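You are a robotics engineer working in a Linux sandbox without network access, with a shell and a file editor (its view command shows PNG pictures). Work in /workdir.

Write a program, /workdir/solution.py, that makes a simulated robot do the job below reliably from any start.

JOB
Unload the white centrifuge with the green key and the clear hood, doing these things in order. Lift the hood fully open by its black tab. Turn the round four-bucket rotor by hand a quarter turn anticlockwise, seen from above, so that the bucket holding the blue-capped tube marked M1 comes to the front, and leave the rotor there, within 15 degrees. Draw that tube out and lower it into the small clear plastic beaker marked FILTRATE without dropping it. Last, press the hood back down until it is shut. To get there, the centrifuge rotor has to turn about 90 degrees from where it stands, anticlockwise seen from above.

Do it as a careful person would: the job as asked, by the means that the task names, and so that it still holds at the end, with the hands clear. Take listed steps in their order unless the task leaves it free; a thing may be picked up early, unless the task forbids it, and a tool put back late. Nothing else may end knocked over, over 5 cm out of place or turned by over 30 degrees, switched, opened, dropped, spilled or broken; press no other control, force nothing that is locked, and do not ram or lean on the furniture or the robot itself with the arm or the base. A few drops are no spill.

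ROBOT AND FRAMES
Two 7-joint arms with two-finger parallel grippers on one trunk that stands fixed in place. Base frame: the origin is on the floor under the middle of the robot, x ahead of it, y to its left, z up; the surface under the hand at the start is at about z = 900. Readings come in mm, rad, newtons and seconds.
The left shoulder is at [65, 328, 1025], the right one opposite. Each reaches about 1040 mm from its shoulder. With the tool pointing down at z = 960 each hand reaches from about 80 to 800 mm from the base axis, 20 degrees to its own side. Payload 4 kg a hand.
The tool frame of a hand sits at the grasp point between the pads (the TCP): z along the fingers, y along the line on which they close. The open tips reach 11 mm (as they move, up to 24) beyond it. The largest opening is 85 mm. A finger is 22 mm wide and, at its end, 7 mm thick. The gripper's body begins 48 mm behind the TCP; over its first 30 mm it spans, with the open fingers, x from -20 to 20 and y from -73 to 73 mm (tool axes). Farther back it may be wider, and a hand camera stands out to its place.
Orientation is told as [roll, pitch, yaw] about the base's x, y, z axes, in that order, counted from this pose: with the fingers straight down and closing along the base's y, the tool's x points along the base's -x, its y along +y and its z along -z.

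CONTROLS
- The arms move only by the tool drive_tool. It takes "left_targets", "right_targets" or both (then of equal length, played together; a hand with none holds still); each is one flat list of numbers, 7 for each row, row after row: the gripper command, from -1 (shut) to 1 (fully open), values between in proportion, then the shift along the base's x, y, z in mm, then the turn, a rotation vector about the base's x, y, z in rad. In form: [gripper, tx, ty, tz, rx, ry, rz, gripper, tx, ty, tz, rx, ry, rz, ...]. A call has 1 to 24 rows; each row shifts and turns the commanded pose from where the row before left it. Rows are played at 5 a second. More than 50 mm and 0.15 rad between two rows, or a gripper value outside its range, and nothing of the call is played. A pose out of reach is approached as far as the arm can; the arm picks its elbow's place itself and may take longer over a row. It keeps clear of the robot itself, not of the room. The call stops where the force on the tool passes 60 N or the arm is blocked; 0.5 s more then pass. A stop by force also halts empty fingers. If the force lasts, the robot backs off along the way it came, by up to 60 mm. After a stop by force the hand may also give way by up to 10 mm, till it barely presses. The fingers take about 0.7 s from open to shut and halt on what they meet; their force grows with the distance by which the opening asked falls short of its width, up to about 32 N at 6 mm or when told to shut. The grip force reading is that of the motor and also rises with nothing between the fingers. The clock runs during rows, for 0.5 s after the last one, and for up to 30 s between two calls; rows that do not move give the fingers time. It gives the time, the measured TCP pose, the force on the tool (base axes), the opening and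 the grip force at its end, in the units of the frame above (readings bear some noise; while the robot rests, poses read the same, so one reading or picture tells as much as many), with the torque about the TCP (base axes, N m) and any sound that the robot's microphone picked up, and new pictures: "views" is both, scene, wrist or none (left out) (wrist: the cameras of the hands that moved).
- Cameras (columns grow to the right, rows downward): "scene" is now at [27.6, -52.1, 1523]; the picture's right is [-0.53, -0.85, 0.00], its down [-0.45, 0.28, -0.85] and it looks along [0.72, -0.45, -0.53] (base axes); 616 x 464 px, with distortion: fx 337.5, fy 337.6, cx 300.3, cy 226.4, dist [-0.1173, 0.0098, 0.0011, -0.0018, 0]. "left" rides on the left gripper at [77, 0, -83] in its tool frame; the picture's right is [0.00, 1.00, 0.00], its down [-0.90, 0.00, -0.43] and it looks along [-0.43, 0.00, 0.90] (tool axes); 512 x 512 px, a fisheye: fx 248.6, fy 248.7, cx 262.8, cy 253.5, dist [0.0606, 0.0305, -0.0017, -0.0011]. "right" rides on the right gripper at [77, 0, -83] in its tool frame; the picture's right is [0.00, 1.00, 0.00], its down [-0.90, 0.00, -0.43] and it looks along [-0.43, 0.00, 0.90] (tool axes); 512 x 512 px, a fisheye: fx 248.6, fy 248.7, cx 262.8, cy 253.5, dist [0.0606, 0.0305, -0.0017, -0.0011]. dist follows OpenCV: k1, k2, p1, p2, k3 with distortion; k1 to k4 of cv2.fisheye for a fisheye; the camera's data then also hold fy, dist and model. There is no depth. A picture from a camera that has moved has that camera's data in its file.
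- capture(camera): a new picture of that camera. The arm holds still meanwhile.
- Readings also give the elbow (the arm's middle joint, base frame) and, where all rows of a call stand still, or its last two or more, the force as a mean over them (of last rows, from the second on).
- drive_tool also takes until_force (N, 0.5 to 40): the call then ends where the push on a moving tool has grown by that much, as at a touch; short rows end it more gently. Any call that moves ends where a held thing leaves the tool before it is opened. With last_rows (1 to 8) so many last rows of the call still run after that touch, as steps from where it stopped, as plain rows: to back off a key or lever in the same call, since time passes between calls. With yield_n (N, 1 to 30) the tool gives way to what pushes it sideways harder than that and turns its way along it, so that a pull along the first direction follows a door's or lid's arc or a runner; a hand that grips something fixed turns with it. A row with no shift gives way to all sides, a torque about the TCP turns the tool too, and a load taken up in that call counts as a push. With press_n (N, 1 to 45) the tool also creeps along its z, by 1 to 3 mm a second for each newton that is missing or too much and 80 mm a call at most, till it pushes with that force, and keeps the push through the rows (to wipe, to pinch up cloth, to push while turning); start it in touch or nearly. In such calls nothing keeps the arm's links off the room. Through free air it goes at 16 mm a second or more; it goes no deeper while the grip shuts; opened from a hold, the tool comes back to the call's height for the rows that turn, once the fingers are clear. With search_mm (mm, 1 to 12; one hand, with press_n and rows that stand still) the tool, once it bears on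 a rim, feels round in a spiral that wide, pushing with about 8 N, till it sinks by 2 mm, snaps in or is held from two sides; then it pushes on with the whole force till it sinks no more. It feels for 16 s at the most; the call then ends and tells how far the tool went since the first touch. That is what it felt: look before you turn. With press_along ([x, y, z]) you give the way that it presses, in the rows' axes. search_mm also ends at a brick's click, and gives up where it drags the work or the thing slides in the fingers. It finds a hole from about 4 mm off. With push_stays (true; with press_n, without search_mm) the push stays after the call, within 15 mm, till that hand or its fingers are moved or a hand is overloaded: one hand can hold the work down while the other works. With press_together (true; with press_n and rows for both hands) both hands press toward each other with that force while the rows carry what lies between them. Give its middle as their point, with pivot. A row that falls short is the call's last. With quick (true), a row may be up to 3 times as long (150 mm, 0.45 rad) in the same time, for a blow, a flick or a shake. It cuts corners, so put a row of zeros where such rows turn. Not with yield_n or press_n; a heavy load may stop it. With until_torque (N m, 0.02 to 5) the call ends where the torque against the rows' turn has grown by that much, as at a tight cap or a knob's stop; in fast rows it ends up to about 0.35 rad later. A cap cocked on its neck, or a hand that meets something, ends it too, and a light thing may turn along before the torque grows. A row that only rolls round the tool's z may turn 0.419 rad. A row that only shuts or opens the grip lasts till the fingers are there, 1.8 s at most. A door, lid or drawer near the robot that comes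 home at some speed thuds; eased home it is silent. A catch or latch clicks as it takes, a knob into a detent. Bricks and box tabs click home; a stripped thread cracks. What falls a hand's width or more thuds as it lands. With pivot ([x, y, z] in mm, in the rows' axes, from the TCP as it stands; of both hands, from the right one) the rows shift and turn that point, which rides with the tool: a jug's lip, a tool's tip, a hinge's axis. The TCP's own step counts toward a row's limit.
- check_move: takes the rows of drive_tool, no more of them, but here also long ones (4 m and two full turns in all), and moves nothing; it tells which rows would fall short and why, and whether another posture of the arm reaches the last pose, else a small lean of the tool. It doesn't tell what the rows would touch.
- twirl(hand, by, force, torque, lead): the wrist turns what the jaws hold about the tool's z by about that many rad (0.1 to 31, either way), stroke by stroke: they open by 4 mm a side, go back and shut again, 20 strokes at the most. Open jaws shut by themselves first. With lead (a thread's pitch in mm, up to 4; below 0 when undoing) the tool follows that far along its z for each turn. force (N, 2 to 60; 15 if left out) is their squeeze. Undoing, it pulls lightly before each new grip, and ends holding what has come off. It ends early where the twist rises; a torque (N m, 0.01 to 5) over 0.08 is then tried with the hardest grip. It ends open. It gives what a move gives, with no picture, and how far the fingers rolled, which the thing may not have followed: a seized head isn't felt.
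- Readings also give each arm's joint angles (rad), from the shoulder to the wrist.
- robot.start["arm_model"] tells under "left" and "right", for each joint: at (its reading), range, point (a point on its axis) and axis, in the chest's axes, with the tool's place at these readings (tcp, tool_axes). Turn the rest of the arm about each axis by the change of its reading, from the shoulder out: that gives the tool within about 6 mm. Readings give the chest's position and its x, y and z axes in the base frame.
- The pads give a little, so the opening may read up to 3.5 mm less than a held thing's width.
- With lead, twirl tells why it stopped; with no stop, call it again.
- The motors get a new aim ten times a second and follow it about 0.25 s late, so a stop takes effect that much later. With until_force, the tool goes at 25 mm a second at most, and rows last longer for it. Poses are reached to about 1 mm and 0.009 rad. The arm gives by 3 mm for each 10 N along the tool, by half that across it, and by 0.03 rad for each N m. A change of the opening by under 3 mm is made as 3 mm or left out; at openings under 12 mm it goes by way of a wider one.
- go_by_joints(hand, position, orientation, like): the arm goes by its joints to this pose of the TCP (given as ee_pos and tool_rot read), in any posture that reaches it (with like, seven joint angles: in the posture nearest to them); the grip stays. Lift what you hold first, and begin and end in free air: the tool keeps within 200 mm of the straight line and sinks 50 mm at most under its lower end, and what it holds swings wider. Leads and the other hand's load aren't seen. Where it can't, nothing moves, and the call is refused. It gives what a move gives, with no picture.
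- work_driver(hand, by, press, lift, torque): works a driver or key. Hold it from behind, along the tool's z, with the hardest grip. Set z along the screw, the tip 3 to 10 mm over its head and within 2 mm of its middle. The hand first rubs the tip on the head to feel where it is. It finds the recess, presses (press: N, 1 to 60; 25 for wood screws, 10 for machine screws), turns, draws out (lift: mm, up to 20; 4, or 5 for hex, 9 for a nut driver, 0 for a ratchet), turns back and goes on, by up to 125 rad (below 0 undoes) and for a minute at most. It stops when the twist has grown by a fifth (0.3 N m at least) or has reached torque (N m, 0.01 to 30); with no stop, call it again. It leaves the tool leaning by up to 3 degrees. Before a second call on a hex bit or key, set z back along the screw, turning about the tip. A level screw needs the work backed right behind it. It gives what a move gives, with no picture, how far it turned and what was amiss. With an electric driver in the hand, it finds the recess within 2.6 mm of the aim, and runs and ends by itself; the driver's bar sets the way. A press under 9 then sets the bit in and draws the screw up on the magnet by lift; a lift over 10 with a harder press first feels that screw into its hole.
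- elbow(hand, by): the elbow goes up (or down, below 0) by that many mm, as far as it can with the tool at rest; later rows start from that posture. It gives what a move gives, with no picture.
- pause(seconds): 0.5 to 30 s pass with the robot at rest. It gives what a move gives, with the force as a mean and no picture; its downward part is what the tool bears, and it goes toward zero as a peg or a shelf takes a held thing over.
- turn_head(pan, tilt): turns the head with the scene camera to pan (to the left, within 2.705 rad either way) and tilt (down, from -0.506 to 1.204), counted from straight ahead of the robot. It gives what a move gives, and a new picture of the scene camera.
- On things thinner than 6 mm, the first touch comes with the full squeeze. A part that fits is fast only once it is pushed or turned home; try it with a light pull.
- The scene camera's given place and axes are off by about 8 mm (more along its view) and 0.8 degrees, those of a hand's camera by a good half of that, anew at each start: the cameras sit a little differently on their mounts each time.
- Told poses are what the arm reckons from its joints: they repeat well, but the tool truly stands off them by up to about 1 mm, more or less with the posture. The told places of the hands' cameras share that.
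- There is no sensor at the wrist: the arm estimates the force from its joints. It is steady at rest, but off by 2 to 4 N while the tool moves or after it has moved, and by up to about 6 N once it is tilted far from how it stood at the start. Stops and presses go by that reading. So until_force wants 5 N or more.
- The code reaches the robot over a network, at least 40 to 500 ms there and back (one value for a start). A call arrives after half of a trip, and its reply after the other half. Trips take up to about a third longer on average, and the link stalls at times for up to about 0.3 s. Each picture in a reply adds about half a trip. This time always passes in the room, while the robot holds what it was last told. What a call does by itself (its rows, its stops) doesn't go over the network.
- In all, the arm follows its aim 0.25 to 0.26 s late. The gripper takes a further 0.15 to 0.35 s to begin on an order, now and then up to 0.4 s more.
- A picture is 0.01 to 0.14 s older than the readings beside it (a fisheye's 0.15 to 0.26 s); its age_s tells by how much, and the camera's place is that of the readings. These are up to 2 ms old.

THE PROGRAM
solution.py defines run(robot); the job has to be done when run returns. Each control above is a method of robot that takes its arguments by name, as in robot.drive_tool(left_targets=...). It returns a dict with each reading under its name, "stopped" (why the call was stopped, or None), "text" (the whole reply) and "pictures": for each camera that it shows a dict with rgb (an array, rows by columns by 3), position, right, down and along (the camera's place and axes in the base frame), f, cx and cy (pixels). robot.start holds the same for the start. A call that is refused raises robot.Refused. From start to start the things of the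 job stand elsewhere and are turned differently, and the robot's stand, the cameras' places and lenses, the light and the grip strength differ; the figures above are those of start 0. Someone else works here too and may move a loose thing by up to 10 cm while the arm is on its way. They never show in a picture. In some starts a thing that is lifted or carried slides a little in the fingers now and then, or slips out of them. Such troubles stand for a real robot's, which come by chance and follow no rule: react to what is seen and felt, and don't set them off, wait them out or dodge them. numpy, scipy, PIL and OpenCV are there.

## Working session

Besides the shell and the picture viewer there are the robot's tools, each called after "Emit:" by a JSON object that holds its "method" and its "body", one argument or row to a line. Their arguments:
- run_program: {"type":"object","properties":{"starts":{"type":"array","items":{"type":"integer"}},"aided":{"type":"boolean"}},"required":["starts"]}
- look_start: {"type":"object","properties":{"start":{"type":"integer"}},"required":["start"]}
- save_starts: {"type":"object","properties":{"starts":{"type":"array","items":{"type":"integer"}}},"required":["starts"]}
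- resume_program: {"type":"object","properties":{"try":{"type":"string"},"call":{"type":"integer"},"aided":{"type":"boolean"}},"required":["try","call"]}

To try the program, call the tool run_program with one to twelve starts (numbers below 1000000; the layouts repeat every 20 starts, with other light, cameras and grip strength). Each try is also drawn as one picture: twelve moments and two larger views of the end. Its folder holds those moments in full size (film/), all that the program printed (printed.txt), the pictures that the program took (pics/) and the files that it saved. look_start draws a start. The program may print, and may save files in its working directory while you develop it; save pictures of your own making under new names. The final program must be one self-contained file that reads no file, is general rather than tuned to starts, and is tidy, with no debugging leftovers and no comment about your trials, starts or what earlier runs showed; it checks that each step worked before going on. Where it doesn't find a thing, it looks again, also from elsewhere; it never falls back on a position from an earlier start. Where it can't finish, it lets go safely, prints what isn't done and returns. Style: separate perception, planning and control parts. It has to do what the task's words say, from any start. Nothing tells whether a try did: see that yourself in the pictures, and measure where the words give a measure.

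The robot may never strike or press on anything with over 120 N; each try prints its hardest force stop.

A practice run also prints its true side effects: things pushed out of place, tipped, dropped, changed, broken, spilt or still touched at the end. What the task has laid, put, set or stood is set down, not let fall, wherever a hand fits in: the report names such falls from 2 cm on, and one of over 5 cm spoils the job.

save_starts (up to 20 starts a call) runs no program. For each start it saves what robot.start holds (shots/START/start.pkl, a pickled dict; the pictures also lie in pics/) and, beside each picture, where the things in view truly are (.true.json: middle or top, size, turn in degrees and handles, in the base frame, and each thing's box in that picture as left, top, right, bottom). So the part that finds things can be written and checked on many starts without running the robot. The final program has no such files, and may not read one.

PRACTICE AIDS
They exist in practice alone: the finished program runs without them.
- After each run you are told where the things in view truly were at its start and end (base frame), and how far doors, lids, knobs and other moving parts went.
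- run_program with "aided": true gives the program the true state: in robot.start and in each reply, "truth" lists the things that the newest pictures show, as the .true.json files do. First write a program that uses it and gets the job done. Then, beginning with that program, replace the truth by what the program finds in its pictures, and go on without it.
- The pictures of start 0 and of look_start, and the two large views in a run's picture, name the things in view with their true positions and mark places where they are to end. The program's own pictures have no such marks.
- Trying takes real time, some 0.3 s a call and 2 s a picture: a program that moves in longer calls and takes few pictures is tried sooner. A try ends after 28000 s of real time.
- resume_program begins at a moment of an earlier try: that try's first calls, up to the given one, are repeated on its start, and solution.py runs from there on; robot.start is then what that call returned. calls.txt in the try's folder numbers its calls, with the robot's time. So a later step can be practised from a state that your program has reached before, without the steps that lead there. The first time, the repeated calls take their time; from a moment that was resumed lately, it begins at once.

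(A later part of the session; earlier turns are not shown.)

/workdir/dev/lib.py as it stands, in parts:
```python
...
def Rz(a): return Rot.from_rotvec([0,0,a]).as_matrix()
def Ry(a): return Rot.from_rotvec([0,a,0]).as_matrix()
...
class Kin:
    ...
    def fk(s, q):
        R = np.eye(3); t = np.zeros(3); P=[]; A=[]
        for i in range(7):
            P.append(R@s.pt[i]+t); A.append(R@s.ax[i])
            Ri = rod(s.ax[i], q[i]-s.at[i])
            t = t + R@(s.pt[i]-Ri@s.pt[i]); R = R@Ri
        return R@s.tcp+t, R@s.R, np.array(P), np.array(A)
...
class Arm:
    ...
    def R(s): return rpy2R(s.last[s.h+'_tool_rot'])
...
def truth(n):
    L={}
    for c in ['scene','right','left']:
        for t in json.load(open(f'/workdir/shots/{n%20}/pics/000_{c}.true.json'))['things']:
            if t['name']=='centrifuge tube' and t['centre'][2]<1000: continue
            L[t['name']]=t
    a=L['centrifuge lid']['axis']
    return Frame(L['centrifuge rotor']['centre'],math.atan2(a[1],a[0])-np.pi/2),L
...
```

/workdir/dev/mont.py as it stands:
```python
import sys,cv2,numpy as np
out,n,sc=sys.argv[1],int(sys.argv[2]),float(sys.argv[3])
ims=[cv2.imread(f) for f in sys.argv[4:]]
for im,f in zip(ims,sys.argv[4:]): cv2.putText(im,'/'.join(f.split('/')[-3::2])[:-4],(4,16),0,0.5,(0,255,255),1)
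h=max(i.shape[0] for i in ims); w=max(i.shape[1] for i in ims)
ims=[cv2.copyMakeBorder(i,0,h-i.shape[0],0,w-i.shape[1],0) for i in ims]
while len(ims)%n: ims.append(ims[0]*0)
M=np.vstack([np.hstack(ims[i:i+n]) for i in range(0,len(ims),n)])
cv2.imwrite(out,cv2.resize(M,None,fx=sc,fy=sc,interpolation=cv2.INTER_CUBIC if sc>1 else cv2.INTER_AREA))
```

View /workdir/tmp/m.png

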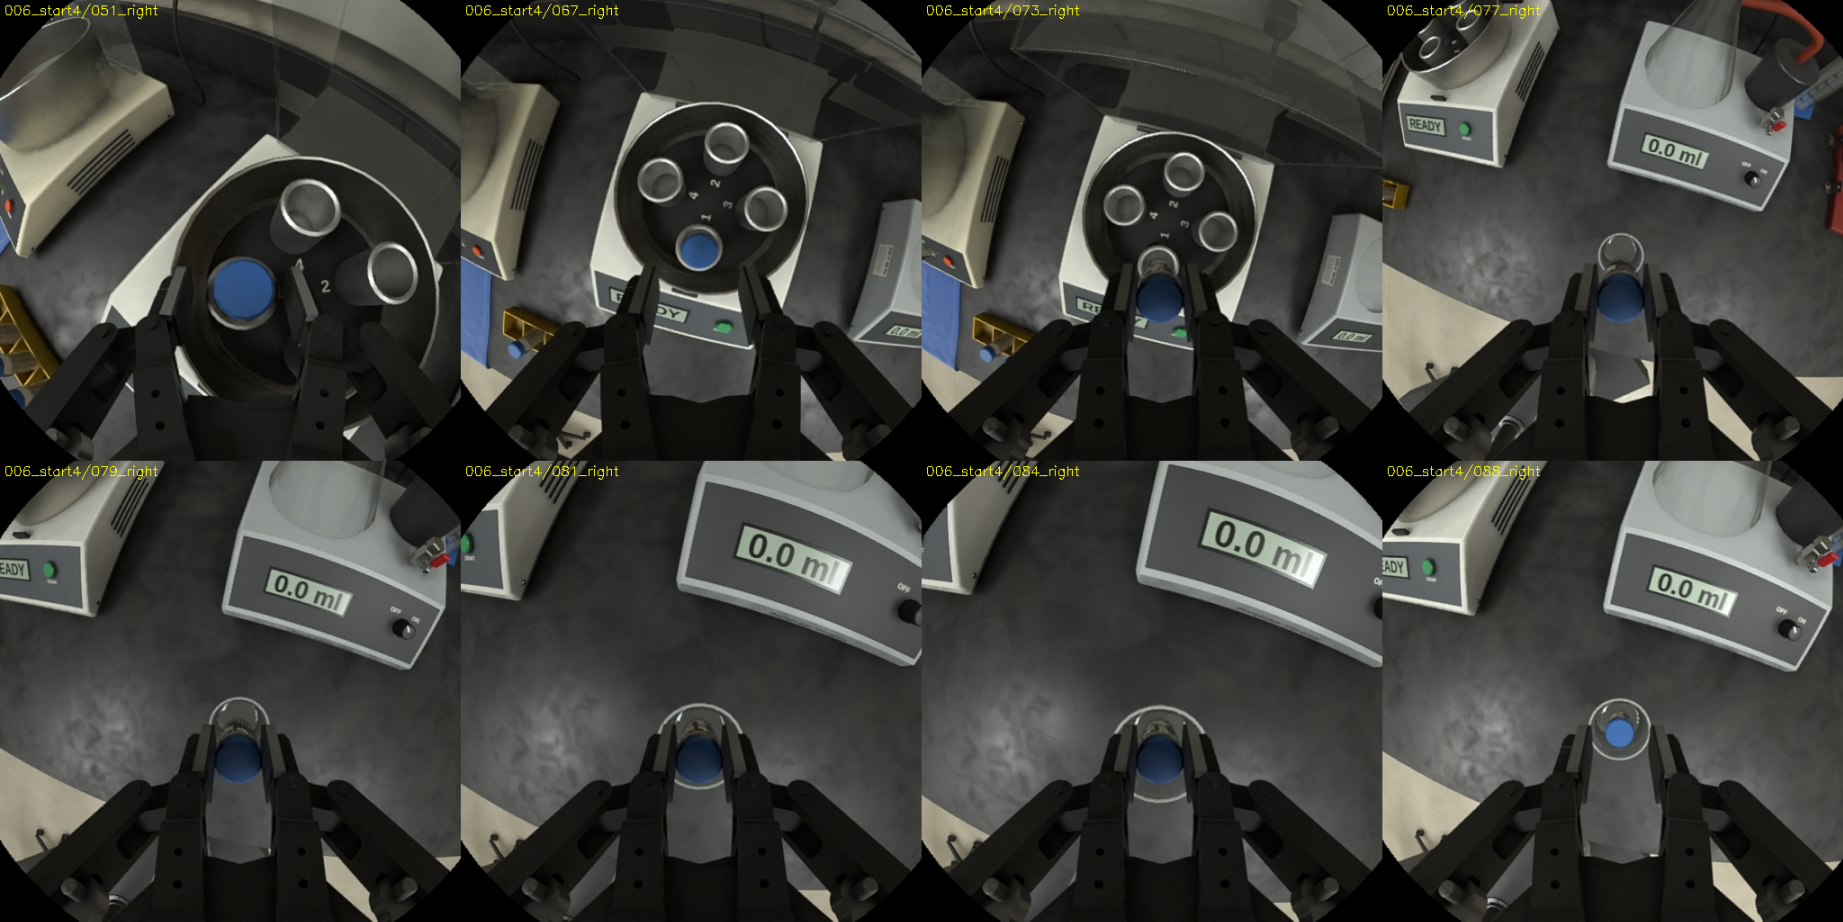

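```bash
cd /workdir/dev; cat > roll.py <<'EOF'
import numpy as np, cv2
# hood frame 2D: u outward from the wall (toward robot), v up from tab mid-plane. hinge at u=-203, v=-91
def sim(Qf,af,bf,pf,phis,err=(0,0),verbose=True):
    lead=0.0; out=[]
    H=np.array([-203.,-91.])
    def pad(phi,lead):
        beta=np.radians(pf(phi)-phi)
        z=np.array([-np.cos(beta),-np.sin(beta)]); x=np.array([-np.sin(beta),np.cos(beta)])
        Q=np.array([Qf(phi),0.])+err
        tip=Q+af(phi)*z+bf(phi)*x
        c,s=np.cos(-lead),np.sin(-lead); M=np.array([[c,-s],[s,c]])
        return H+M@(tip-H),M@z,M@x
    for p0,p1 in zip(phis,phis[1:]):
        t,z,x=pad(p0,lead)
        P=np.float32([t+11*x,t-11*x,t-11*x-37*z,t+11*x-37*z])
        ar,poly=cv2.intersectConvexConvex(P,np.float32([[0,-3],[22,-3],[22,3],[0,3]]))
        if poly is None: print('lost',p0); break
        c=poly[:,0].mean(0); lc=np.array([(c-t)@z,(c-t)@x])
        t1,z1,x1=pad(p1,lead); c1=t1+lc[0]*z1+lc[1]*x1
        r=c-H; tang=np.array([-r[1],r[0]])/(r@r)
        lead+=(c1-c)@tang
        pts=np.array([t+11*x,t-11*x]+[t-11*x-k*z for k in range(0,70,2)]+[t-20*x-k*z for k in range(71,110,2)])
        du=np.maximum(pts[:,0],-1e9); dv=np.maximum(np.maximum(pts[:,1]-8,-91-pts[:,1]),0)
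        clear=np.where(dv>0,np.hypot(np.maximum(du,0),dv),du).min()
        out.append((p0,np.degrees(lead),ar,-lc[0],lc[1],clear))
    out=np.array(out)
    if verbose:
        for o in out[::10].tolist()+[out[-1].tolist()]: print(' phi %.0f lead %.2f area %.0f depth %.1f lat %.1f clear %.1f'%tuple(o))
    return out
if __name__=='__main__':
    print('e2'); sim(lambda f:16,lambda f:8,lambda f:0,lambda f:40-15*f/88,np.arange(0,86.))
    def par(pf):
        B=lambda f: pf(f)-f
        return (lambda f:np.interp(B(f),[-85,-30,45],[15,14,12]), lambda f:np.interp(B(f),[-85,-30,45],[11,8,7]), lambda f:np.interp(B(f),[-85,-30,45],[6,2.5,-4]), pf)
    for n,pf,e in [('near',lambda f:45-20*f/85,86.),('far',lambda f:np.interp(f,[0,40,77],[45,25,-8]),78.)]:
        print(n); sim(*par(pf),np.arange(0,e))
        for err in [(2,0),(-2,0),(0,2),(0,-2)]:
            o=sim(*par(pf),np.arange(0,e),err,False); print('  err',err,'min area %.0f min depth %.1f min clear %.1f'%(o[:,2].min(),o[:,3].min(),o[:,5].min()))
        print(n,'close'); sim(*par(pf),np.arange(75.,5,-1))
EOF
python3 roll.py; python3 -c "
from lib import *
s=pickle.load(open('/workdir/shots/0/start.pkl','rb'))
for h in ('left','right'):
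    K=Kin(s,h); q=np.array([0.3,0.4,0,1.3,0.7,0.9,-1.1]); p,R,P,A=K.fk(q)
    w=p-309.5*R[:,2]-np.array([60,330*(1 if h=='left' else -1),1025]); az=math.atan2(w[1],w[0])
    M=Ry(-1.7)@Rz(-az)@R@np.diag([-1,-1,1.]); print(h,az,Rot.from_matrix(M).as_euler('ZYZ'),K.ax[0],K.ax[6]@K.R[:,2],np.linalg.norm(K.pt[3]-K.pt[1]),np.linalg.norm(K.pt[5]-K.pt[3]))
"
```

```text
e2
 phi 0 lead 0.01 area 99 depth 6.3 lat 1.4 clear 2.8
 phi 10 lead 0.09 area 91 depth 6.7 lat 1.1 clear 3.9
 phi 20 lead 0.15 area 86 depth 6.8 lat 0.9 clear 5.4
 phi 30 lead 0.20 area 83 depth 6.9 lat 0.8 clear 7.6
 phi 40 lead 0.23 area 82 depth 6.7 lat 0.7 clear 7.1
 phi 50 lead 0.27 area 82 depth 6.5 lat 0.6 clear 5.3
 phi 60 lead 0.31 area 85 depth 6.1 lat 0.2 clear 4.0
 phi 70 lead 0.37 area 90 depth 5.5 lat -0.4 clear 3.3
 phi 80 lead 0.51 area 96 depth 4.1 lat -2.8 clear 3.2
 phi 84 lead 0.58 area 98 depth 4.0 lat -2.9 clear 3.3
near
 phi 0 lead 0.02 area 110 depth 6.5 lat 4.5 clear 2.1
 phi 10 lead 0.28 area 109 depth 6.6 lat 4.9 clear 2.4
 phi 20 lead 0.51 area 102 depth 8.0 lat 3.6 clear 3.4
 phi 30 lead 0.69 area 95 depth 7.9 lat 3.3 clear 5.3
 phi 40 lead 0.85 area 89 depth 7.4 lat 2.9 clear 6.0
 phi 50 lead 0.98 area 83 depth 6.6 lat 2.1 clear 4.8
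 phi 60 lead 1.08 area 79 depth 5.7 lat 1.0 clear 4.4
 phi 70 lead 1.23 area 80 depth 4.9 lat -0.4 clear 4.5
 phi 80 lead 1.43 area 82 depth 3.5 lat -3.6 clear 5.6
 phi 84 lead 1.50 area 81 depth 3.4 lat -3.9 clear 6.3
  err (2, 0) min area 60 min depth 2.4 min clear 4.1
  err (-2, 0) min area 97 min depth 4.5 min clear 0.1
  err (0, 2) min area 81 min depth 3.8 min clear 2.1
  err (0, -2) min area 76 min depth 3.1 min clear 2.1
near close
 phi 75 lead -0.03 area 104 depth 6.9 lat -5.4 clear 2.8
 phi 65 lead -0.38 area 111 depth 7.2 lat -5.3 clear 2.1
 phi 55 lead -0.73 area 113 depth 7.1 lat -5.7 clear 1.9
 phi 45 lead -0.98 area 111 depth 9.1 lat -4.2 clear 2.6
 phi 35 lead -1.22 area 109 depth 9.1 lat -4.3 clear 4.2
 phi 25 lead -1.45 area 106 depth 8.5 lat -4.5 clear 4.7
 phi 15 lead -1.62 area 103 depth 8.7 lat -5.8 clear 2.2
 phi 7 lead -1.68 area 99 depth 7.4 lat -5.5 clear -0.9
far
 phi 0 lead 0.03 area 110 depth 6.5 lat 4.5 clear 2.1
 phi 10 lead 0.34 area 108 depth 6.5 lat 5.0 clear 2.5
 phi 20 lead 0.60 area 99 depth 8.0 lat 3.5 clear 4.1
 phi 30 lead 0.81 area 91 depth 7.6 lat 3.1 clear 6.7
 phi 40 lead 0.98 area 84 depth 6.7 lat 2.3 clear 4.9
 phi 50 lead 1.15 area 79 depth 5.4 lat 0.5 clear 4.4
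 phi 60 lead 1.41 area 83 depth 3.6 lat -3.5 clear 5.4
 phi 70 lead 1.62 area 74 depth 3.3 lat -5.4 clear 8.7
 phi 76 lead 1.64 area 61 depth 4.6 lat -5.9 clear 8.9
  err (2, 0) min area 47 min depth 2.4 min clear 4.1
  err (-2, 0) min area 76 min depth 4.3 min clear 0.1
  err (0, 2) min area 57 min depth 3.7 min clear 2.1
  err (0, -2) min area 66 min depth 3.1 min clear 2.1
far close
 phi 75 lead -0.01 area 74 depth 10.9 lat -4.9 clear 8.3
 phi 65 lead -0.18 area 88 depth 10.5 lat -4.5 clear 4.1
 phi 55 lead -0.56 area 106 depth 8.1 lat -6.0 clear 1.8
 phi 45 lead -1.09 area 116 depth 8.3 lat -6.4 clear 1.3
 phi 35 lead -1.54 area 116 depth 9.6 lat -6.0 clear 2.2
 phi 25 lead -1.84 area 111 depth 9.1 lat -6.4 clear 4.5
 phi 15 lead -2.03 area 100 depth 8.6 lat -7.0 clear 4.6
 phi 7 lead -2.14 area 90 depth 7.2 lat -6.8 clear 2.0
left -0.30276889851875327 [ 0.7  0.9 -1.1] [ 0.  0. -1.] 0.9999999999998785 420.83482507986434 314.49009523353834
right 0.30262998138784575 [-0.7  0.9  1.1] [0. 0. 1.] -0.99999999999996 420.881990586435 314.42617575513657
```

Emit:
{"method": "save_starts", "body": {
  "starts": [20,21,22,23,24,25,26,27,28,29,30,31,32,33,34,35,36,37,38,39]
}}

```text
shots/20: start.pkl, pics/000_scene.true.json, pics/000_right.true.json, pics/000_left.true.json
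shots/21: start.pkl, pics/000_scene.true.json, pics/000_right.true.json, pics/000_left.true.json
shots/22: start.pkl, pics/000_scene.true.json, pics/000_right.true.json, pics/000_left.true.json
shots/23: start.pkl, pics/000_scene.true.json, pics/000_right.true.json, pics/000_left.true.json
shots/24: start.pkl, pics/000_scene.true.json, pics/000_right.true.json, pics/000_left.true.json
shots/25: start.pkl, pics/000_scene.true.json, pics/000_right.true.json, pics/000_left.true.json
shots/26: start.pkl, pics/000_scene.true.json, pics/000_right.true.json, pics/000_left.true.json
shots/27: start.pkl, pics/000_scene.true.json, pics/000_right.true.json, pics/000_left.true.json
shots/28: start.pkl, pics/000_scene.true.json, pics/000_right.true.json, pics/000_left.true.json
shots/29: start.pkl, pics/000_scene.true.json, pics/000_right.true.json, pics/000_left.true.json
shots/30: start.pkl, pics/000_scene.true.json, pics/000_right.true.json, pics/000_left.true.json
shots/31: start.pkl, pics/000_scene.true.json, pics/000_right.true.json, pics/000_left.true.json
shots/32: start.pkl, pics/000_scene.true.json, pics/000_right.true.json, pics/000_left.true.json
shots/33: start.pkl, pics/000_scene.true.json, pics/000_right.true.json, pics/000_left.true.json
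shots/34: start.pkl, pics/000_scene.true.json, pics/000_right.true.json, pics/000_left.true.json
shots/35: start.pkl, pics/000_scene.true.json, pics/000_right.true.json, pics/000_left.true.json
shots/36: start.pkl, pics/000_scene.true.json, pics/000_right.true.json, pics/000_left.true.json
shots/37: start.pkl, pics/000_scene.true.json, pics/000_right.true.json, pics/000_left.true.json
shots/38: start.pkl, pics/000_scene.true.json, pics/000_right.true.json, pics/000_left.true.json
shots/39: start.pkl, pics/000_scene.true.json, pics/000_right.true.json, pics/000_left.true.json
```

```bash
cd /workdir; python3 -c "
import pickle,numpy as np
np.set_printoptions(precision=2,suppress=True,linewidth=200)
for i in range(20):
    a,b=[pickle.load(open(f'shots/{k}/start.pkl','rb')) for k in (i,i+20)]
    p,q=a['pictures']['scene'],b['pictures']['scene']
    print(i,p['position'].round(),q['position'].round(),p['f'],q['f'],b.get('head pan, tilt'),np.abs(np.array(a['right_joint angles'])-b['right_joint angles']).max().round(2),q['model'],b['pictures']['left']['f'],p['rgb'].mean().round(),q['rgb'].mean().round())
"; python3 dev/mont.py tmp/m.png 5 0.6 $(for i in $(seq 20 39); do echo shots/$i/pics/000_scene.png; done)
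```

```text
0 [  28.  -52. 1523.] [ 410.   16. 2134.] 337.5 570.8 None 4.98 radial 248.6 90.0 80.0
1 [ 408.  458. 2112.] [ 484.  336. 2148.] 570.8 565.2 None 0.0 radial 248.6 115.0 85.0
2 [ 585.  386. 2252.] [ 400.  402. 2224.] 570.8 532.9 None 0.01 radial 248.6 117.0 105.0
3 [ 240.  468. 2148.] [ 279.  409. 2235.] 570.8 570.8 None 0.0 radial 248.6 75.0 79.0
4 [ 254. -360. 2195.] [ 657.   62. 2141.] 520.5 570.8 None 4.97 radial 248.6 90.0 96.0
5 [ 691.  -88. 2125.] [ 872.   30. 2059.] 445.4 443.6 None 3.22 radial 248.6 113.0 128.0
6 [ 364. -403. 2173.] [ 209. -127. 2155.] 570.8 450.2 None 5.71 radial 248.6 95.0 99.0
7 [ 589.   35. 2050.] [ 477.  473. 1893.] 428.1 508.0 None 3.05 radial 248.6 91.0 85.0
8 [ 550.  192. 2012.] [ 455.  352. 2323.] 412.5 570.8 None 0.0 radial 248.6 88.0 108.0
9 [ 412. -361. 2159.] [ 419. -344. 2162.] 508.2 570.8 None 5.08 radial 248.6 95.0 84.0
10 [ 353. -354. 2195.] [ 459. -512. 2170.] 551.5 570.8 None 0.1 radial 248.6 81.0 116.0
11 [ 732.  -54. 2112.] [ 442. -370. 2114.] 452.0 570.8 None 3.06 radial 248.6 119.0 90.0
12 [ 664.  538. 1834.] [ 583.  102. 2023.] 516.9 490.5 None 0.0 radial 248.6 92.0 90.0
13 [ 423. -308. 2172.] [ 327. -432. 2142.] 570.8 497.5 None 5.62 radial 248.6 99.0 115.0
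14 [ 624.  228. 2018.] [ 616.  243. 2013.] 491.9 489.4 None 0.0 radial 248.6 86.0 80.0
15 [ 201. -616. 1951.] [ 399. -102. 2130.] 570.8 570.8 None 5.62 radial 248.6 94.0 94.0
16 [ 293. -427. 2116.] [ 257. -480. 2092.] 540.6 570.8 None 5.62 radial 248.6 93.0 107.0
17 [ 438.  360. 2140.] [ 441.  365. 2139.] 570.8 570.8 None 0.0 radial 248.6 92.0 91.0
18 [ -20.  779. 2034.] [ -46.  775. 2022.] 528.0 520.3 None 0.0 radial 248.6 110.0 99.0
19 [ 609.   19. 2077.] [ 597.  108. 2069.] 565.5 520.4 None 3.05 radial 248.6 81.0 74.0
```

View /workdir/tmp/m.png

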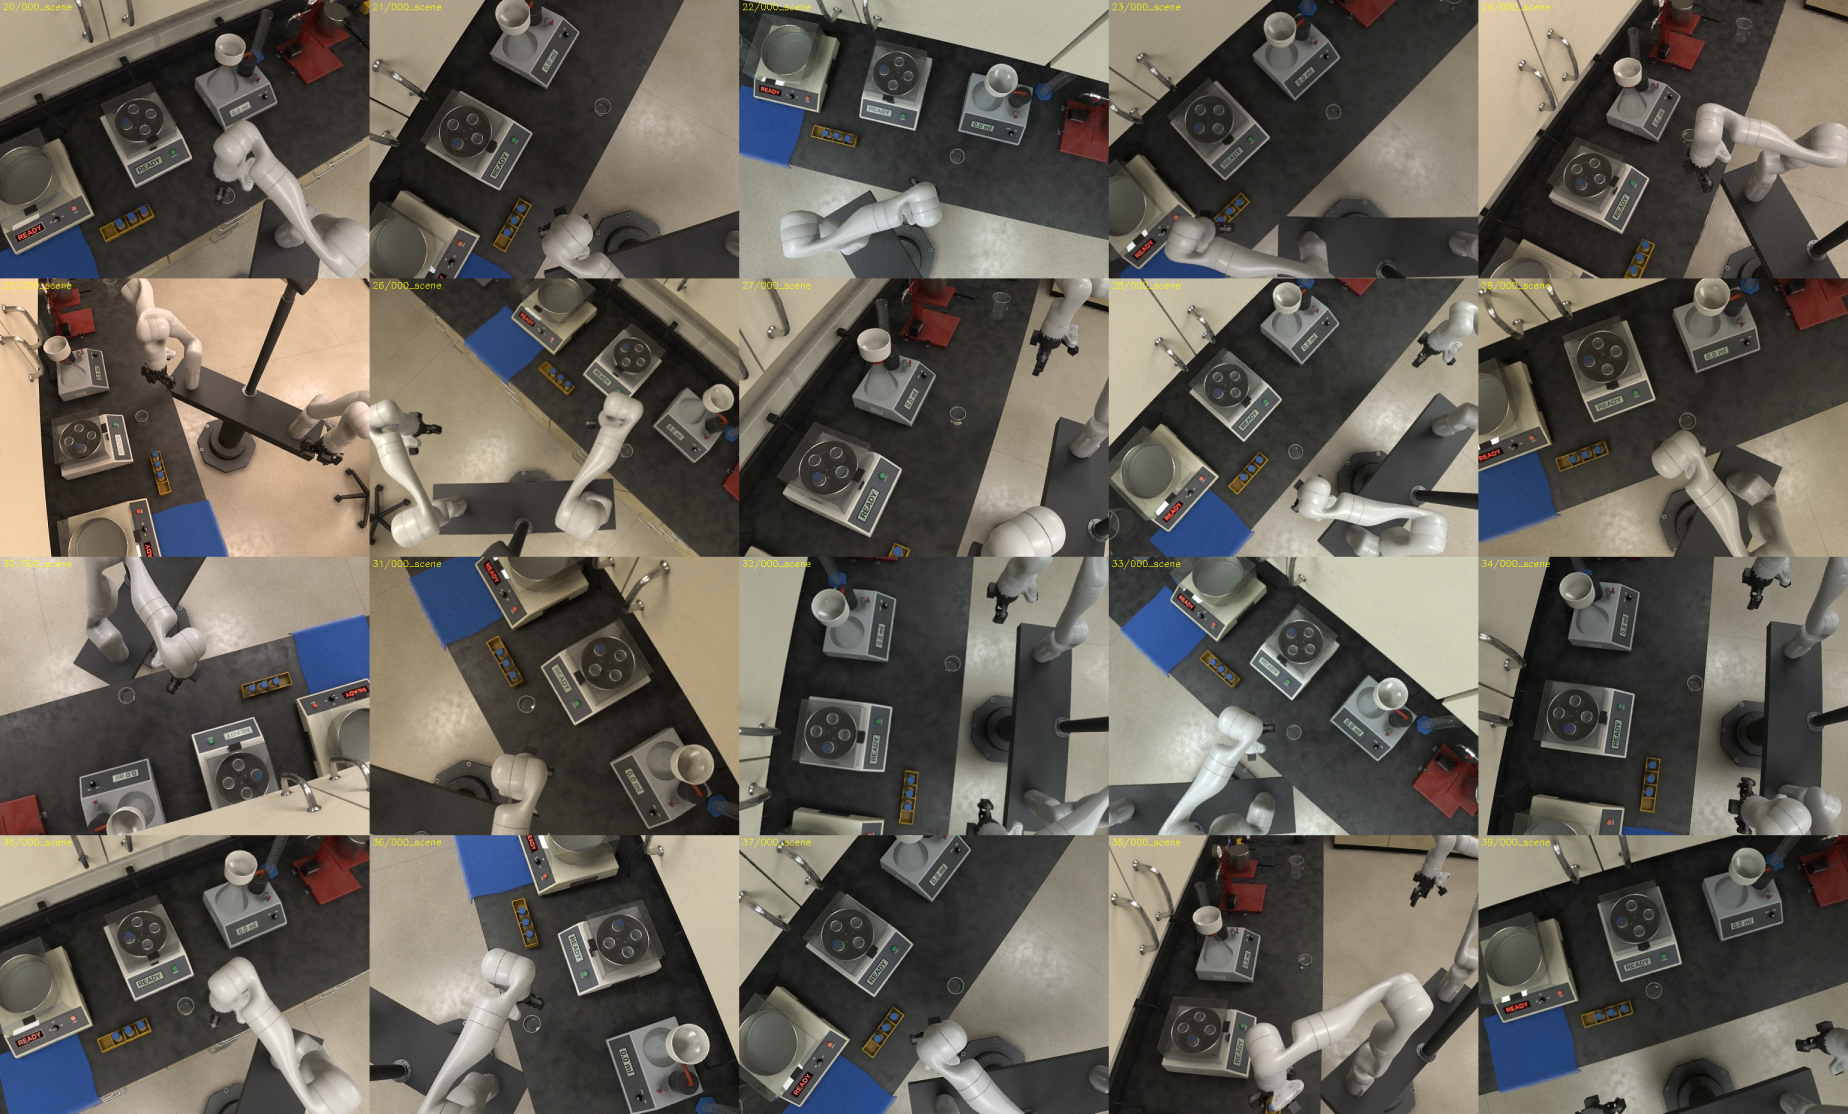

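```bash
mkdir -p /workdir/dev/parts; cd /workdir/dev/parts; cat > 1_base.py <<'EOF'
"""Unload the centrifuge: lift the hood, turn the rotor, move the tube to the beaker, shut the hood.

The parts are: sizes and geometry, perception, planning, control, and the job's steps.
Lengths are in mm and angles in degrees, except for joint angles and what is sent to the robot.
"""
import math
from collections import namedtuple

import cv2
import numpy as np
from scipy import ndimage, optimize
from scipy.spatial.transform import Rotation

# =====================================================================================
# Sizes and geometry
# =====================================================================================
# Sizes of the centrifuge are in its own frame: the origin is on the bench under the
# rotor's axis, x points to the back, y to the left (seen from the front) and z up.

BENCH_HEIGHT = 900.0
HINGE = np.array([103.0, 0.0, 81.0])
HOOD_BOX = np.array([[-100.0, -100.0, 81.0], [100.0, 100.0, 180.0]])
TAB_BOX = np.array([[-122.0, -20.0, 169.0], [-100.0, 20.0, 175.0]])
HOOD_TRAVEL = 88.0
BUCKET_ORBIT, BUCKET_WIDTH, BUCKET_TOP = 48.0, 40.0, 140.0
FRONT = 180.0  # bearing of the front bucket, anticlockwise from the x axis
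TUBE_LENGTH, TUBE_SEAT, CAP_WIDTH = 75.0, 94.0, 27.0
BEAKER_HEIGHT, BEAKER_FLOOR = 70.0, 4.0

FULL_OPENING = 85.0
FINGER_HALF_WIDTH = 11.0
FINGERTIP = 23.5  # how far the half shut fingers reach beyond the TCP
CAMERA_ON_HAND = np.array([77.0, 0.0, -83.0])
FINGERS_DOWN = np.diag([-1.0, 1.0, -1.0])
UP = np.array([0.0, 0.0, 1.0])


class Unfinished(Exception):
    """A step of the job could not be done."""


def turn(axis, degrees):
    """Rotation matrix about the x, y or z axis; a stack of them for an array of angles."""
    vectors = np.radians(degrees)[..., None] * np.eye(3)["xyz".index(axis)]
    return Rotation.from_rotvec(vectors.reshape(-1, 3)).as_matrix().reshape(vectors.shape + (3,))


def rotate(axes, vector):
    return (axes @ np.asarray(vector, float)[..., None])[..., 0]


def wrap(degrees):
    return (degrees + 180.0) % 360.0 - 180.0


def bearing(vector):
    return np.degrees(np.arctan2(vector[..., 1], vector[..., 0]))


def grid(*values):
    """All combinations of the values, as one flat array for each of them."""
    return [axis.ravel() for axis in np.meshgrid(*map(np.atleast_1d, values), indexing="ij")]


class Pose(namedtuple("Pose", "place axes")):
    """A frame, or a stack of frames: its origin, and its axes as the columns of a matrix."""

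    def point(self, local):
        return self.place + rotate(self.axes, local)

    def local(self, point):
        return rotate(np.swapaxes(self.axes, -1, -2), np.asarray(point, float) - self.place)

    def carry(self, pose):
        """A pose that is given in this frame, in the outer frame."""
        return Pose(self.point(pose.place), self.axes @ pose.axes)

    def shifted(self, step):
        return Pose(self.place + step, self.axes)

    def backed(self, distance, rise=0.0):
        """A hand's pose drawn back along the fingers and raised toward its camera."""
        return Pose(self.point([rise, 0.0, -distance]), self.axes)

    def pick(self, index):
        return Pose(self.place[index], self.axes[index])

    @property
    def heading(self):
        return float(bearing(self.axes[:, 0]))


def upright_frame(place, heading):
    return Pose(np.asarray(place, float), turn("z", heading))


def hood_frame(centrifuge, angle):
    """The centrifuge's frame, swung along with the hood."""
    swing = turn("y", angle)
    return centrifuge.carry(Pose(HINGE - rotate(swing, HINGE), swing))


def bucket_point(angle, height):
    """A point on the axis of the bucket at that bearing, in the centrifuge's frame."""
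    return rotate(turn("z", angle), [BUCKET_ORBIT, 0.0, height])


EOF
cat > 3_plan.py <<'EOF'
# =====================================================================================
# Planning
# =====================================================================================

Pinch = namedtuple("Pinch", "from_wall depth offset")
LOW_PINCH = Pinch(15.5, 7.5, 0.0)  # lets the fingers swivel past the hood's front wall
HIGH_PINCH = Pinch(18.5, 11.0, 3.0)  # lets the hand lie flat over the raised front wall
REGRIP_ANGLE = 55.0
HAND_BULGES = (([77.0, 0.0, -88.0], 28.0), ([60.0, 0.0, -165.0], 50.0),
               ([0.0, 50.0, -50.0], 18.0), ([0.0, -50.0, -50.0], 18.0))
CAP_DEPTH = 17.0  # how far the pads reach down over the tube's cap


def excess(value, limit, scale):
    return (np.maximum(value - limit, 0.0) / scale) ** 2


def hand_axes(azimuth, tilt):
    """Fingers leaning from straight down toward the azimuth, closing level, camera on top."""
    return turn("z", azimuth) @ turn("y", -np.asarray(tilt)) @ FINGERS_DOWN @ turn("z", 180.0)


def pose_with(hand_point, place, axes):
    """The hand's pose that brings one of its points to the place."""
    return Pose(np.asarray(place, float) - rotate(axes, hand_point), axes)


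def corner_pose(place, azimuth, tilt):
    """The hand's pose that brings the lowest corners of the pads to either side of the place."""
    return pose_with([-FINGER_HALF_WIDTH, 0.0, FINGERTIP], place, hand_axes(azimuth, tilt))


def easiest(cost, what):
    if not np.isfinite(cost).any():
        raise Unfinished(f"{what} is out of reach")
    return int(np.argmin(cost))


class ArmModel:
    """The arm with its elbow straight up, solved in closed form."""

    def __init__(self, start, side):
        model = start["arm_model"][side]
        points, axes = np.array(model["point"]), np.array(model["axis"])
        self.shoulder = np.array(start["chest position"]) + [*points[0, :2], points[1, 2]]
        self.upper = np.linalg.norm(points[3] - points[1])
        self.lower = np.linalg.norm(points[5] - points[3])
        self.hand = np.linalg.norm(model["tcp"] - points[5])
        self.full_reach = self.upper + self.lower - 4.0
        self.pan_sense = np.sign(axes[0, 2])
        self.roll_sense = np.sign(axes[6] @ model["tool_axes"][2])

    def wrist(self, pose):
        return pose.point([0.0, 0.0, -self.hand]) - self.shoulder

    def stretch(self, pose):
        return np.linalg.norm(self.wrist(pose), axis=-1)

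    def joints(self, pose):
        wrist, span = self.wrist(pose), self.stretch(pose)
        pan = bearing(wrist)
        bend = np.arccos(np.clip((span ** 2 - self.upper ** 2 - self.lower ** 2)
                                 / (2 * self.upper * self.lower), -1.0, 1.0))
        lean = np.arccos(wrist[..., 2] / span) - np.arctan2(
            self.lower * np.sin(bend), self.upper + self.lower * np.cos(bend))
        rest = turn("y", -np.degrees(lean + bend)) @ turn("z", -pan) @ pose.axes * [-1, -1, 1]
        return np.stack([self.pan_sense * np.radians(pan), lean, 0.0 * lean, bend,
                         self.roll_sense * np.arctan2(rest[..., 1, 2], rest[..., 0, 2]),
                         np.arccos(np.clip(rest[..., 2, 2], -1.0, 1.0)),
                         self.roll_sense * np.arctan2(rest[..., 2, 1], -rest[..., 2, 0])], -1)

    def strain(self, pose):
        """Grows as the arm nears a joint's end or a singular posture; infinite out of reach."""
        span, joints = self.stretch(pose), np.abs(self.joints(pose))
        aside = np.linalg.norm(self.wrist(pose)[..., :2], axis=-1)
        cost = (excess(span, self.full_reach - 70.0, 35.0) + excess(-span, -330.0, 25.0)
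                + excess(-aside, -200.0, 50.0) + excess(joints[..., 4], 1.2, 0.5)
                + excess(-joints[..., 5], -0.6, 0.25) + excess(joints[..., 5], 1.6, 0.15)
                + excess(joints[..., 6], 1.9, 0.3))
        return np.where(span < self.full_reach, cost, np.inf)


class Planner:
    """Chooses the hand's poses at the centrifuge and at the beaker for one arm."""

    def __init__(self, arm_model, centrifuge):
        self.arm = arm_model
        self.centrifuge = centrifuge

    def crowding(self, pose, hood_angle):
        """Grows as the hand's camera or knuckles come near the hood."""
        hood, cost = hood_frame(self.centrifuge, hood_angle), 0.0
        for middle, radius in HAND_BULGES:
            inside = hood.local(pose.point(middle))
            gap = np.linalg.norm(inside - np.clip(inside, *HOOD_BOX), axis=-1) - radius
            cost = cost + np.where(gap > 3.0, excess(-gap, -30.0, 10.0), np.inf)
        return cost

    def camera_pose(self, eye, azimuths, tilts, what):
        """The easiest of these ways to hold the camera at a place in the centrifuge's frame."""
        azimuth, tilt = grid(azimuths, tilts)
        poses = self.centrifuge.carry(pose_with(CAMERA_ON_HAND, eye, hand_axes(azimuth, tilt)))
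        cost = (self.arm.strain(poses) + ((tilt - np.mean(tilts)) / 20.0) ** 2
                + ((azimuth - np.mean(azimuths)) / 15.0) ** 2)
        return poses.pick(easiest(cost, what))

    def survey_pose(self, azimuth, height):
        """A view of the panel and the rotor from one side of the front."""
        eye = rotate(turn("z", azimuth), [-150.0, 0.0, height]) + [-85.0, 0.0, 0.0]
        return self.camera_pose(eye, azimuth + np.arange(-10, 11, 5), np.arange(26, 51, 4),
                                "the view of the centrifuge")

    def front_view(self):
        return self.survey_pose(0.0, 380.0)

    def hood_view(self):
        return self.camera_pose([-110.0, 0.0, 450.0], np.arange(-10, 11, 5), np.arange(45, 76, 5),
                                "the view of the hood")

    def bench_view(self, place):
        """A view down on a place on the bench."""
        eye = self.centrifuge.local(place) * [1.0, 1.0, 0.0] + [-40.0, 0.0, 370.0]
        return self.camera_pose(eye, np.arange(-90, 91, 15), np.arange(15, 51, 5),
                                "the view of the bench")

    def tab_pose(self, angle, pinch):
        """The hand pinching the tab by its edges, or None where that is out of reach.

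        The tab swivels between the pads, so the hand need not turn along with the hood.
        With the arm stretched, the hand flattens and swings round toward the shoulder.
        """
        usual = np.interp(angle, [0.0, HOOD_TRAVEL], [48.0, 24.0])
        most_swing = np.interp(angle, [REGRIP_ANGLE, 75.0], [0.0, 12.0])
        pitch, swing = grid(np.linspace(max(angle - 85.0, -15.0), usual, 120),
                            np.linspace(-most_swing, most_swing, 25))
        axes = turn("x", swing) @ hand_axes(0.0, 90.0 - pitch + angle)
        place = [TAB_BOX[1, 0] - pinch.from_wall, 0.0, TAB_BOX[:, 2].mean()]
        poses = hood_frame(self.centrifuge, angle).carry(
            pose_with([-pinch.offset, 0.0, FINGERTIP - pinch.depth], place, axes))
        span = self.arm.stretch(poses)
        cost = (((pitch - usual) / 20.0) ** 2 + (swing / 6.0) ** 2
                + excess(span, self.arm.full_reach - 60.0, 20.0))
        cost[span > self.arm.full_reach] = np.inf
        return poses.pick(np.argmin(cost)) if np.isfinite(cost).any() else None

    def tab_reach(self):
        """The widest angle of the hood at which the hand can hold the tab."""
        for angle in np.arange(HOOD_TRAVEL + 2.0, REGRIP_ANGLE, -0.5):
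            if self.tab_pose(angle, HIGH_PINCH) is not None:
                return angle
        raise Unfinished("the raised tab is out of reach")

    def tab_angle(self, pose, pinch):
        """The hood's angle while the hand pinches the tab in that pose."""
        held = self.centrifuge.local(pose.point([-pinch.offset, 0.0, FINGERTIP - pinch.depth]))
        shut = np.array([TAB_BOX[1, 0] - pinch.from_wall, 0.0, TAB_BOX[:, 2].mean()])
        return float(bearing((shut - HINGE)[[0, 2]]) - bearing((held - HINGE)[[0, 2]]))

    def hood_stroke(self, hood_point, hand_point, tilts, angles):
        """Gives, for any angle of the hood, the pose with the hand's point on the hood's point."""
        def pose(angle, tilt):
            place = hood_frame(self.centrifuge, angle).point(hood_point)
            return pose_with(hand_point, place, hand_axes(self.centrifuge.heading, tilt))

        cost = sum(self.arm.strain(pose(angle, tilts)) for angle in angles)
        best = tilts[easiest(cost + ((tilts - tilts.mean()) / 20.0) ** 2, "the hood")]
        return lambda angle: pose(angle, best)

    def rim_push(self, angle):
        """Shut fingertips against the lower edge of the raised front wall."""
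        edge = [HOOD_BOX[0, 0] + 1.5, 0.0, HOOD_BOX[0, 2]]
        return self.hood_stroke(edge, [0.0, 0.0, FINGERTIP], np.arange(80.0, 101.0, 5.0),
                                (angle, HOOD_TRAVEL))

    def wall_pinch(self, angle):
        """Fingertips on both faces of the raised side wall that is nearer to the shoulder."""
        side = np.sign(self.centrifuge.local(self.arm.shoulder)[1]) or 1.0
        wall = [HOOD_BOX[0, 0] + 40.0, side * (HOOD_BOX[1, 1] - 1.5), HOOD_BOX[0, 2] + 10.0]
        return self.hood_stroke(wall, [0.0, 0.0, FINGERTIP - 10.0], np.arange(80.0, 101.0, 5.0),
                                (angle, REGRIP_ANGLE))

    def top_press(self):
        """Shut fingertips on the hood's top, just behind the tab."""
        top = [HOOD_BOX[0, 0] + 15.0, 0.0, HOOD_BOX[1, 2]]
        return self.hood_stroke(top, [-FINGER_HALF_WIDTH, 0.0, FINGERTIP],
                                np.arange(25.0, 51.0, 5.0), (0.0, 20.0))

    def rotor_stroke(self, start, end, hood_angle):
        """Poses that hold the bucket by its rim and turn with it from one bearing to the other."""
        middle, tilt = grid(np.arange(-40.0, 41.0, 5.0), np.arange(30.0, 59.0, 4.0))
        angles = np.linspace(start, end, 16)
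        poses = [self.centrifuge.carry(corner_pose(bucket_point(angle, BUCKET_TOP - 13.0),
                                                   middle + angle - (start + end) / 2, tilt))
                 for angle in angles]
        cost = np.max([self.arm.strain(pose) + self.crowding(pose, hood_angle) for pose in poses], 0)
        best = easiest(cost + (middle / 40.0) ** 2 + ((tilt - 42.0) / 20.0) ** 2, "the rotor")
        return [pose.pick(best) for pose in poses]

    def beaker_cost(self, beaker, azimuth, tilt):
        poses = [corner_pose(beaker + UP * height, self.centrifuge.heading + azimuth, tilt)
                 for height in (60.0, 220.0)]
        return np.max([self.arm.strain(pose) for pose in poses], 0) + (azimuth / 70.0) ** 2

    def beaker_azimuth(self, beaker, tilt):
        """The way that the fingers lean when they bring the tube to the beaker."""
        azimuths = np.arange(-100.0, 101.0, 5.0)
        best = easiest(self.beaker_cost(beaker, azimuths, tilt), "the beaker")
        return self.centrifuge.heading + azimuths[best]

    def cap_grasp(self, angle, hood_angle, beaker):
        """The grasp on the tube in its bucket, with a tilt that also suits the beaker."""
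        azimuth, tilt = grid(np.arange(-50.0, 51.0, 5.0), np.arange(22.0, 55.0, 4.0))
        place = bucket_point(angle, TUBE_SEAT + TUBE_LENGTH - CAP_DEPTH)
        poses = self.centrifuge.carry(corner_pose(place, azimuth, tilt))
        cost = np.max([self.arm.strain(pose) + self.crowding(pose, hood_angle)
                       for pose in (poses, poses.shifted(UP * 35.0), poses.shifted(UP * 70.0))], 0)
        cost += [self.beaker_cost(beaker, np.arange(-100.0, 101.0, 10.0), each).min() for each in tilt]
        best = easiest(cost + (azimuth / 40.0) ** 2 + ((tilt - 26.0) / 20.0) ** 2, "the tube")
        return poses.pick(best), tilt[best]


EOF
cat > 4_control.py <<'EOF'
# =====================================================================================
# Control
# =====================================================================================

Pace = namedtuple("Pace", "step swing")  # mm and rad for each row
BRISK, STEADY, GENTLE = Pace(30.0, 0.10), Pace(12.0, 0.06), Pace(4.0, 0.04)
MOST_ROWS = 24


def pose_step(start, end):
    """The shift and the rotation vector from one pose to another."""
    return end.place - start.place, Rotation.from_matrix(end.axes @ start.axes.T).as_rotvec()


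def sample_path(poses, pace):
    """One pose for each row along the path, with an eased start and end."""
    steps = [pose_step(start, end) for start, end in zip(poses, poses[1:])]
    lengths = [max(np.linalg.norm(shift) / pace.step, np.linalg.norm(swing) / pace.swing, 1e-6)
               for shift, swing in steps]
    marks = np.concatenate([[0.0], np.cumsum(lengths)])
    rows = np.arange(math.ceil(marks[-1]) + 2)
    speeds = np.minimum(np.minimum(rows + 1, rows[::-1] + 1) / 3.0, 1.0)
    samples = []
    for mark in np.cumsum(speeds) / speeds.sum() * marks[-1]:
        leg = min(np.searchsorted(marks, mark) - 1, len(steps) - 1)
        share, (shift, swing) = (mark - marks[leg]) / lengths[leg], steps[leg]
        samples.append(Pose(poses[leg].place + share * shift,
                            Rotation.from_rotvec(share * swing).as_matrix() @ poses[leg].axes))
    return samples


class Arm:
    """Drives one arm and keeps track of the pose that it was last told."""

    def __init__(self, robot, side):
        self.robot, self.side = robot, side
        self.model = ArmModel(robot.start, side)
        self.reading = robot.start
        self.aim = self.pose
        self.opening = self.gap

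    def read(self, name):
        return np.array(self.reading[f"{self.side}_{name}"], float)

    @property
    def pose(self):
        axes = Rotation.from_euler("xyz", self.read("tool_rot")).as_matrix() @ FINGERS_DOWN
        return Pose(self.read("ee_pos"), axes)

    @property
    def gap(self):
        return float(self.read("finger_gap"))

    @property
    def force(self):
        return self.read("wrist_force")

    def play(self, steps, **options):
        grip = float(np.clip(2.0 * self.opening / FULL_OPENING - 1.0, -1.0, 1.0))
        rows = [float(value) for shift, swing in steps for value in (grip, *shift, *swing)]
        self.reading = self.robot.drive_tool(**{f"{self.side}_targets": rows}, **options)
        return not self.reading["stopped"]

    def follow(self, poses, pace, guard=None):
        """Moves through the poses. False if a touch of guard newtons, or more, stopped it."""
        samples = sample_path([self.aim, *poses], pace)
        samples.append(samples[-1])
        options = {} if guard is None else {"until_force": float(guard)}
        for calls_left in range(math.ceil(len(samples) / MOST_ROWS), 0, -1):
            count = math.ceil(len(samples) / calls_left)
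            batch, samples = samples[:count], samples[count:]
            steps = [pose_step(start, end) for start, end in zip([self.aim, *batch], batch)]
            if not self.play(steps, **options):
                self.aim = self.pose
                return False
            self.aim = batch[-1]
        return True

    def is_at(self, pose):
        shift, swing = pose_step(self.pose, pose)
        return np.linalg.norm(shift) < 2.5 and np.linalg.norm(swing) < 0.04

    def travel(self, *poses, pace=BRISK):
        """Moves through free air and makes sure that the hand gets there."""
        if not self.follow(poses, pace):
            raise Unfinished(f"the arm was stopped on its way: {self.reading['stopped']}")
        if not self.is_at(poses[-1]):
            self.settle()
        if not self.is_at(poses[-1]):
            self.aim = self.pose
            self.follow(poses[-1:], STEADY, guard=15.0)
        if not self.is_at(poses[-1]):
            self.aim = self.pose
            raise Unfinished("the arm falls short of a pose")

    def repose(self, pose):
        """Goes to the pose by the joints, ending with the elbow up. False if that is refused."""
        try:
            self.reading = self.robot.go_by_joints(
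                hand=self.side, position=pose.place.tolist(), like=self.model.joints(pose).tolist(),
                orientation=Rotation.from_matrix(pose.axes @ FINGERS_DOWN).as_euler("xyz").tolist())
        except self.robot.Refused:
            return False
        self.settle()
        self.aim = self.pose
        return self.is_at(pose)

    def unwind(self):
        """Takes out what the elbow and the wrist have drifted; the hand must be in free air."""
        drift = np.abs(self.read("joint angles") - self.model.joints(self.aim))
        if drift[2] > 0.6 or drift.max() > 1.2:
            self.repose(self.aim)

    def settle(self):
        self.reading = self.robot.pause(seconds=0.5)

    def set_opening(self, opening):
        self.opening = opening
        self.play([(np.zeros(3), np.zeros(3))])
        return self.gap

    def grasp(self, width, squeeze=FULL_OPENING):
        """Shuts the fingers by that much under the width; True if they hold such a width."""
        self.set_opening(max(width - squeeze, 0.0))
        return self.holds(width)

    def holds(self, width):
        return abs(self.gap - width) < 4.0 and self.read("grasp_force") > 5.0


EOF
cat > 5_job.py <<'EOF'
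# =====================================================================================
# The job
# =====================================================================================

ATTEMPTS = 3
TAB_WIDTH = TAB_BOX[1, 1] - TAB_BOX[0, 1]
STOP_FORCE = 26.0  # resistance at the tab that marks the end of the hood's travel
STAYS_OPEN = 68.0  # let go, the hood may settle back to this angle
PRESS_FROM = 9.0
ROTOR_TOLERANCE = 4.0
CARRY_HEIGHT = 165.0  # of the tube's foot over the bench


def arc(pose_at, start, end):
    angles = np.linspace(start, end, math.ceil(abs(end - start) / 2.0) + 2)
    return [pose_at(angle) for angle in angles[1:]]


class Job:
    """The steps of the job, each with its own check."""

    def __init__(self, robot):
        self.robot = robot
        self.arms = {side: Arm(robot, side) for side in ("left", "right")}
        self.eyes = Eyes(robot, self.arms)
        self.arm = self.plan = self.beaker = None
        self.hood_angle = 0.0

    @property
    def centrifuge(self):
        return self.plan.centrifuge

    def look_from(self, *poses):
        self.arm.travel(*poses)
        return self.eyes.look(self.arm.side)

    # ---- finding things ----

    def find_centrifuge(self):
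        rough = self.eyes.rough_centrifuge()
        self.arm = min(self.arms.values(),
                       key=lambda arm: np.linalg.norm(arm.model.shoulder - rough.place))
        self.plan = Planner(self.arm.model, rough)
        self.take_posture()
        views = [self.look_from(self.plan.survey_pose(azimuth, height))
                 for azimuth, height in ((0.0, 400.0), (35.0, 360.0), (-35.0, 360.0))]
        self.plan.centrifuge = self.eyes.calibrate(views, rough)

    def take_posture(self):
        """Turns the camera on top and the elbow up, high over the front of the bench."""
        arm = self.arm
        arm.travel(arm.aim.shifted(UP * max(BENCH_HEIGHT + 310.0 - arm.aim.place[2], 0.0)))
        view = self.plan.survey_pose(0.0, 450.0)
        if not arm.repose(view):
            raise Unfinished("the arm finds no way into its working posture")

    def find_beaker(self):
        self.beaker = self.eyes.rough_beaker()
        self.look_from(self.plan.front_view(), self.plan.bench_view(self.beaker))
        self.return_to_front()

    def return_to_front(self):
        self.arm.travel(self.plan.front_view())
        self.arm.unwind()

    # ---- the hood ----

    def measure_hood(self):
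        self.hood_angle = self.eyes.hood(self.look_from(self.plan.hood_view()), self.centrifuge)
        return self.hood_angle

    def pinch_tab(self, angle, pinch):
        pose = self.plan.tab_pose(angle, pinch)
        if pose is None:
            raise Unfinished("the tab is out of reach")
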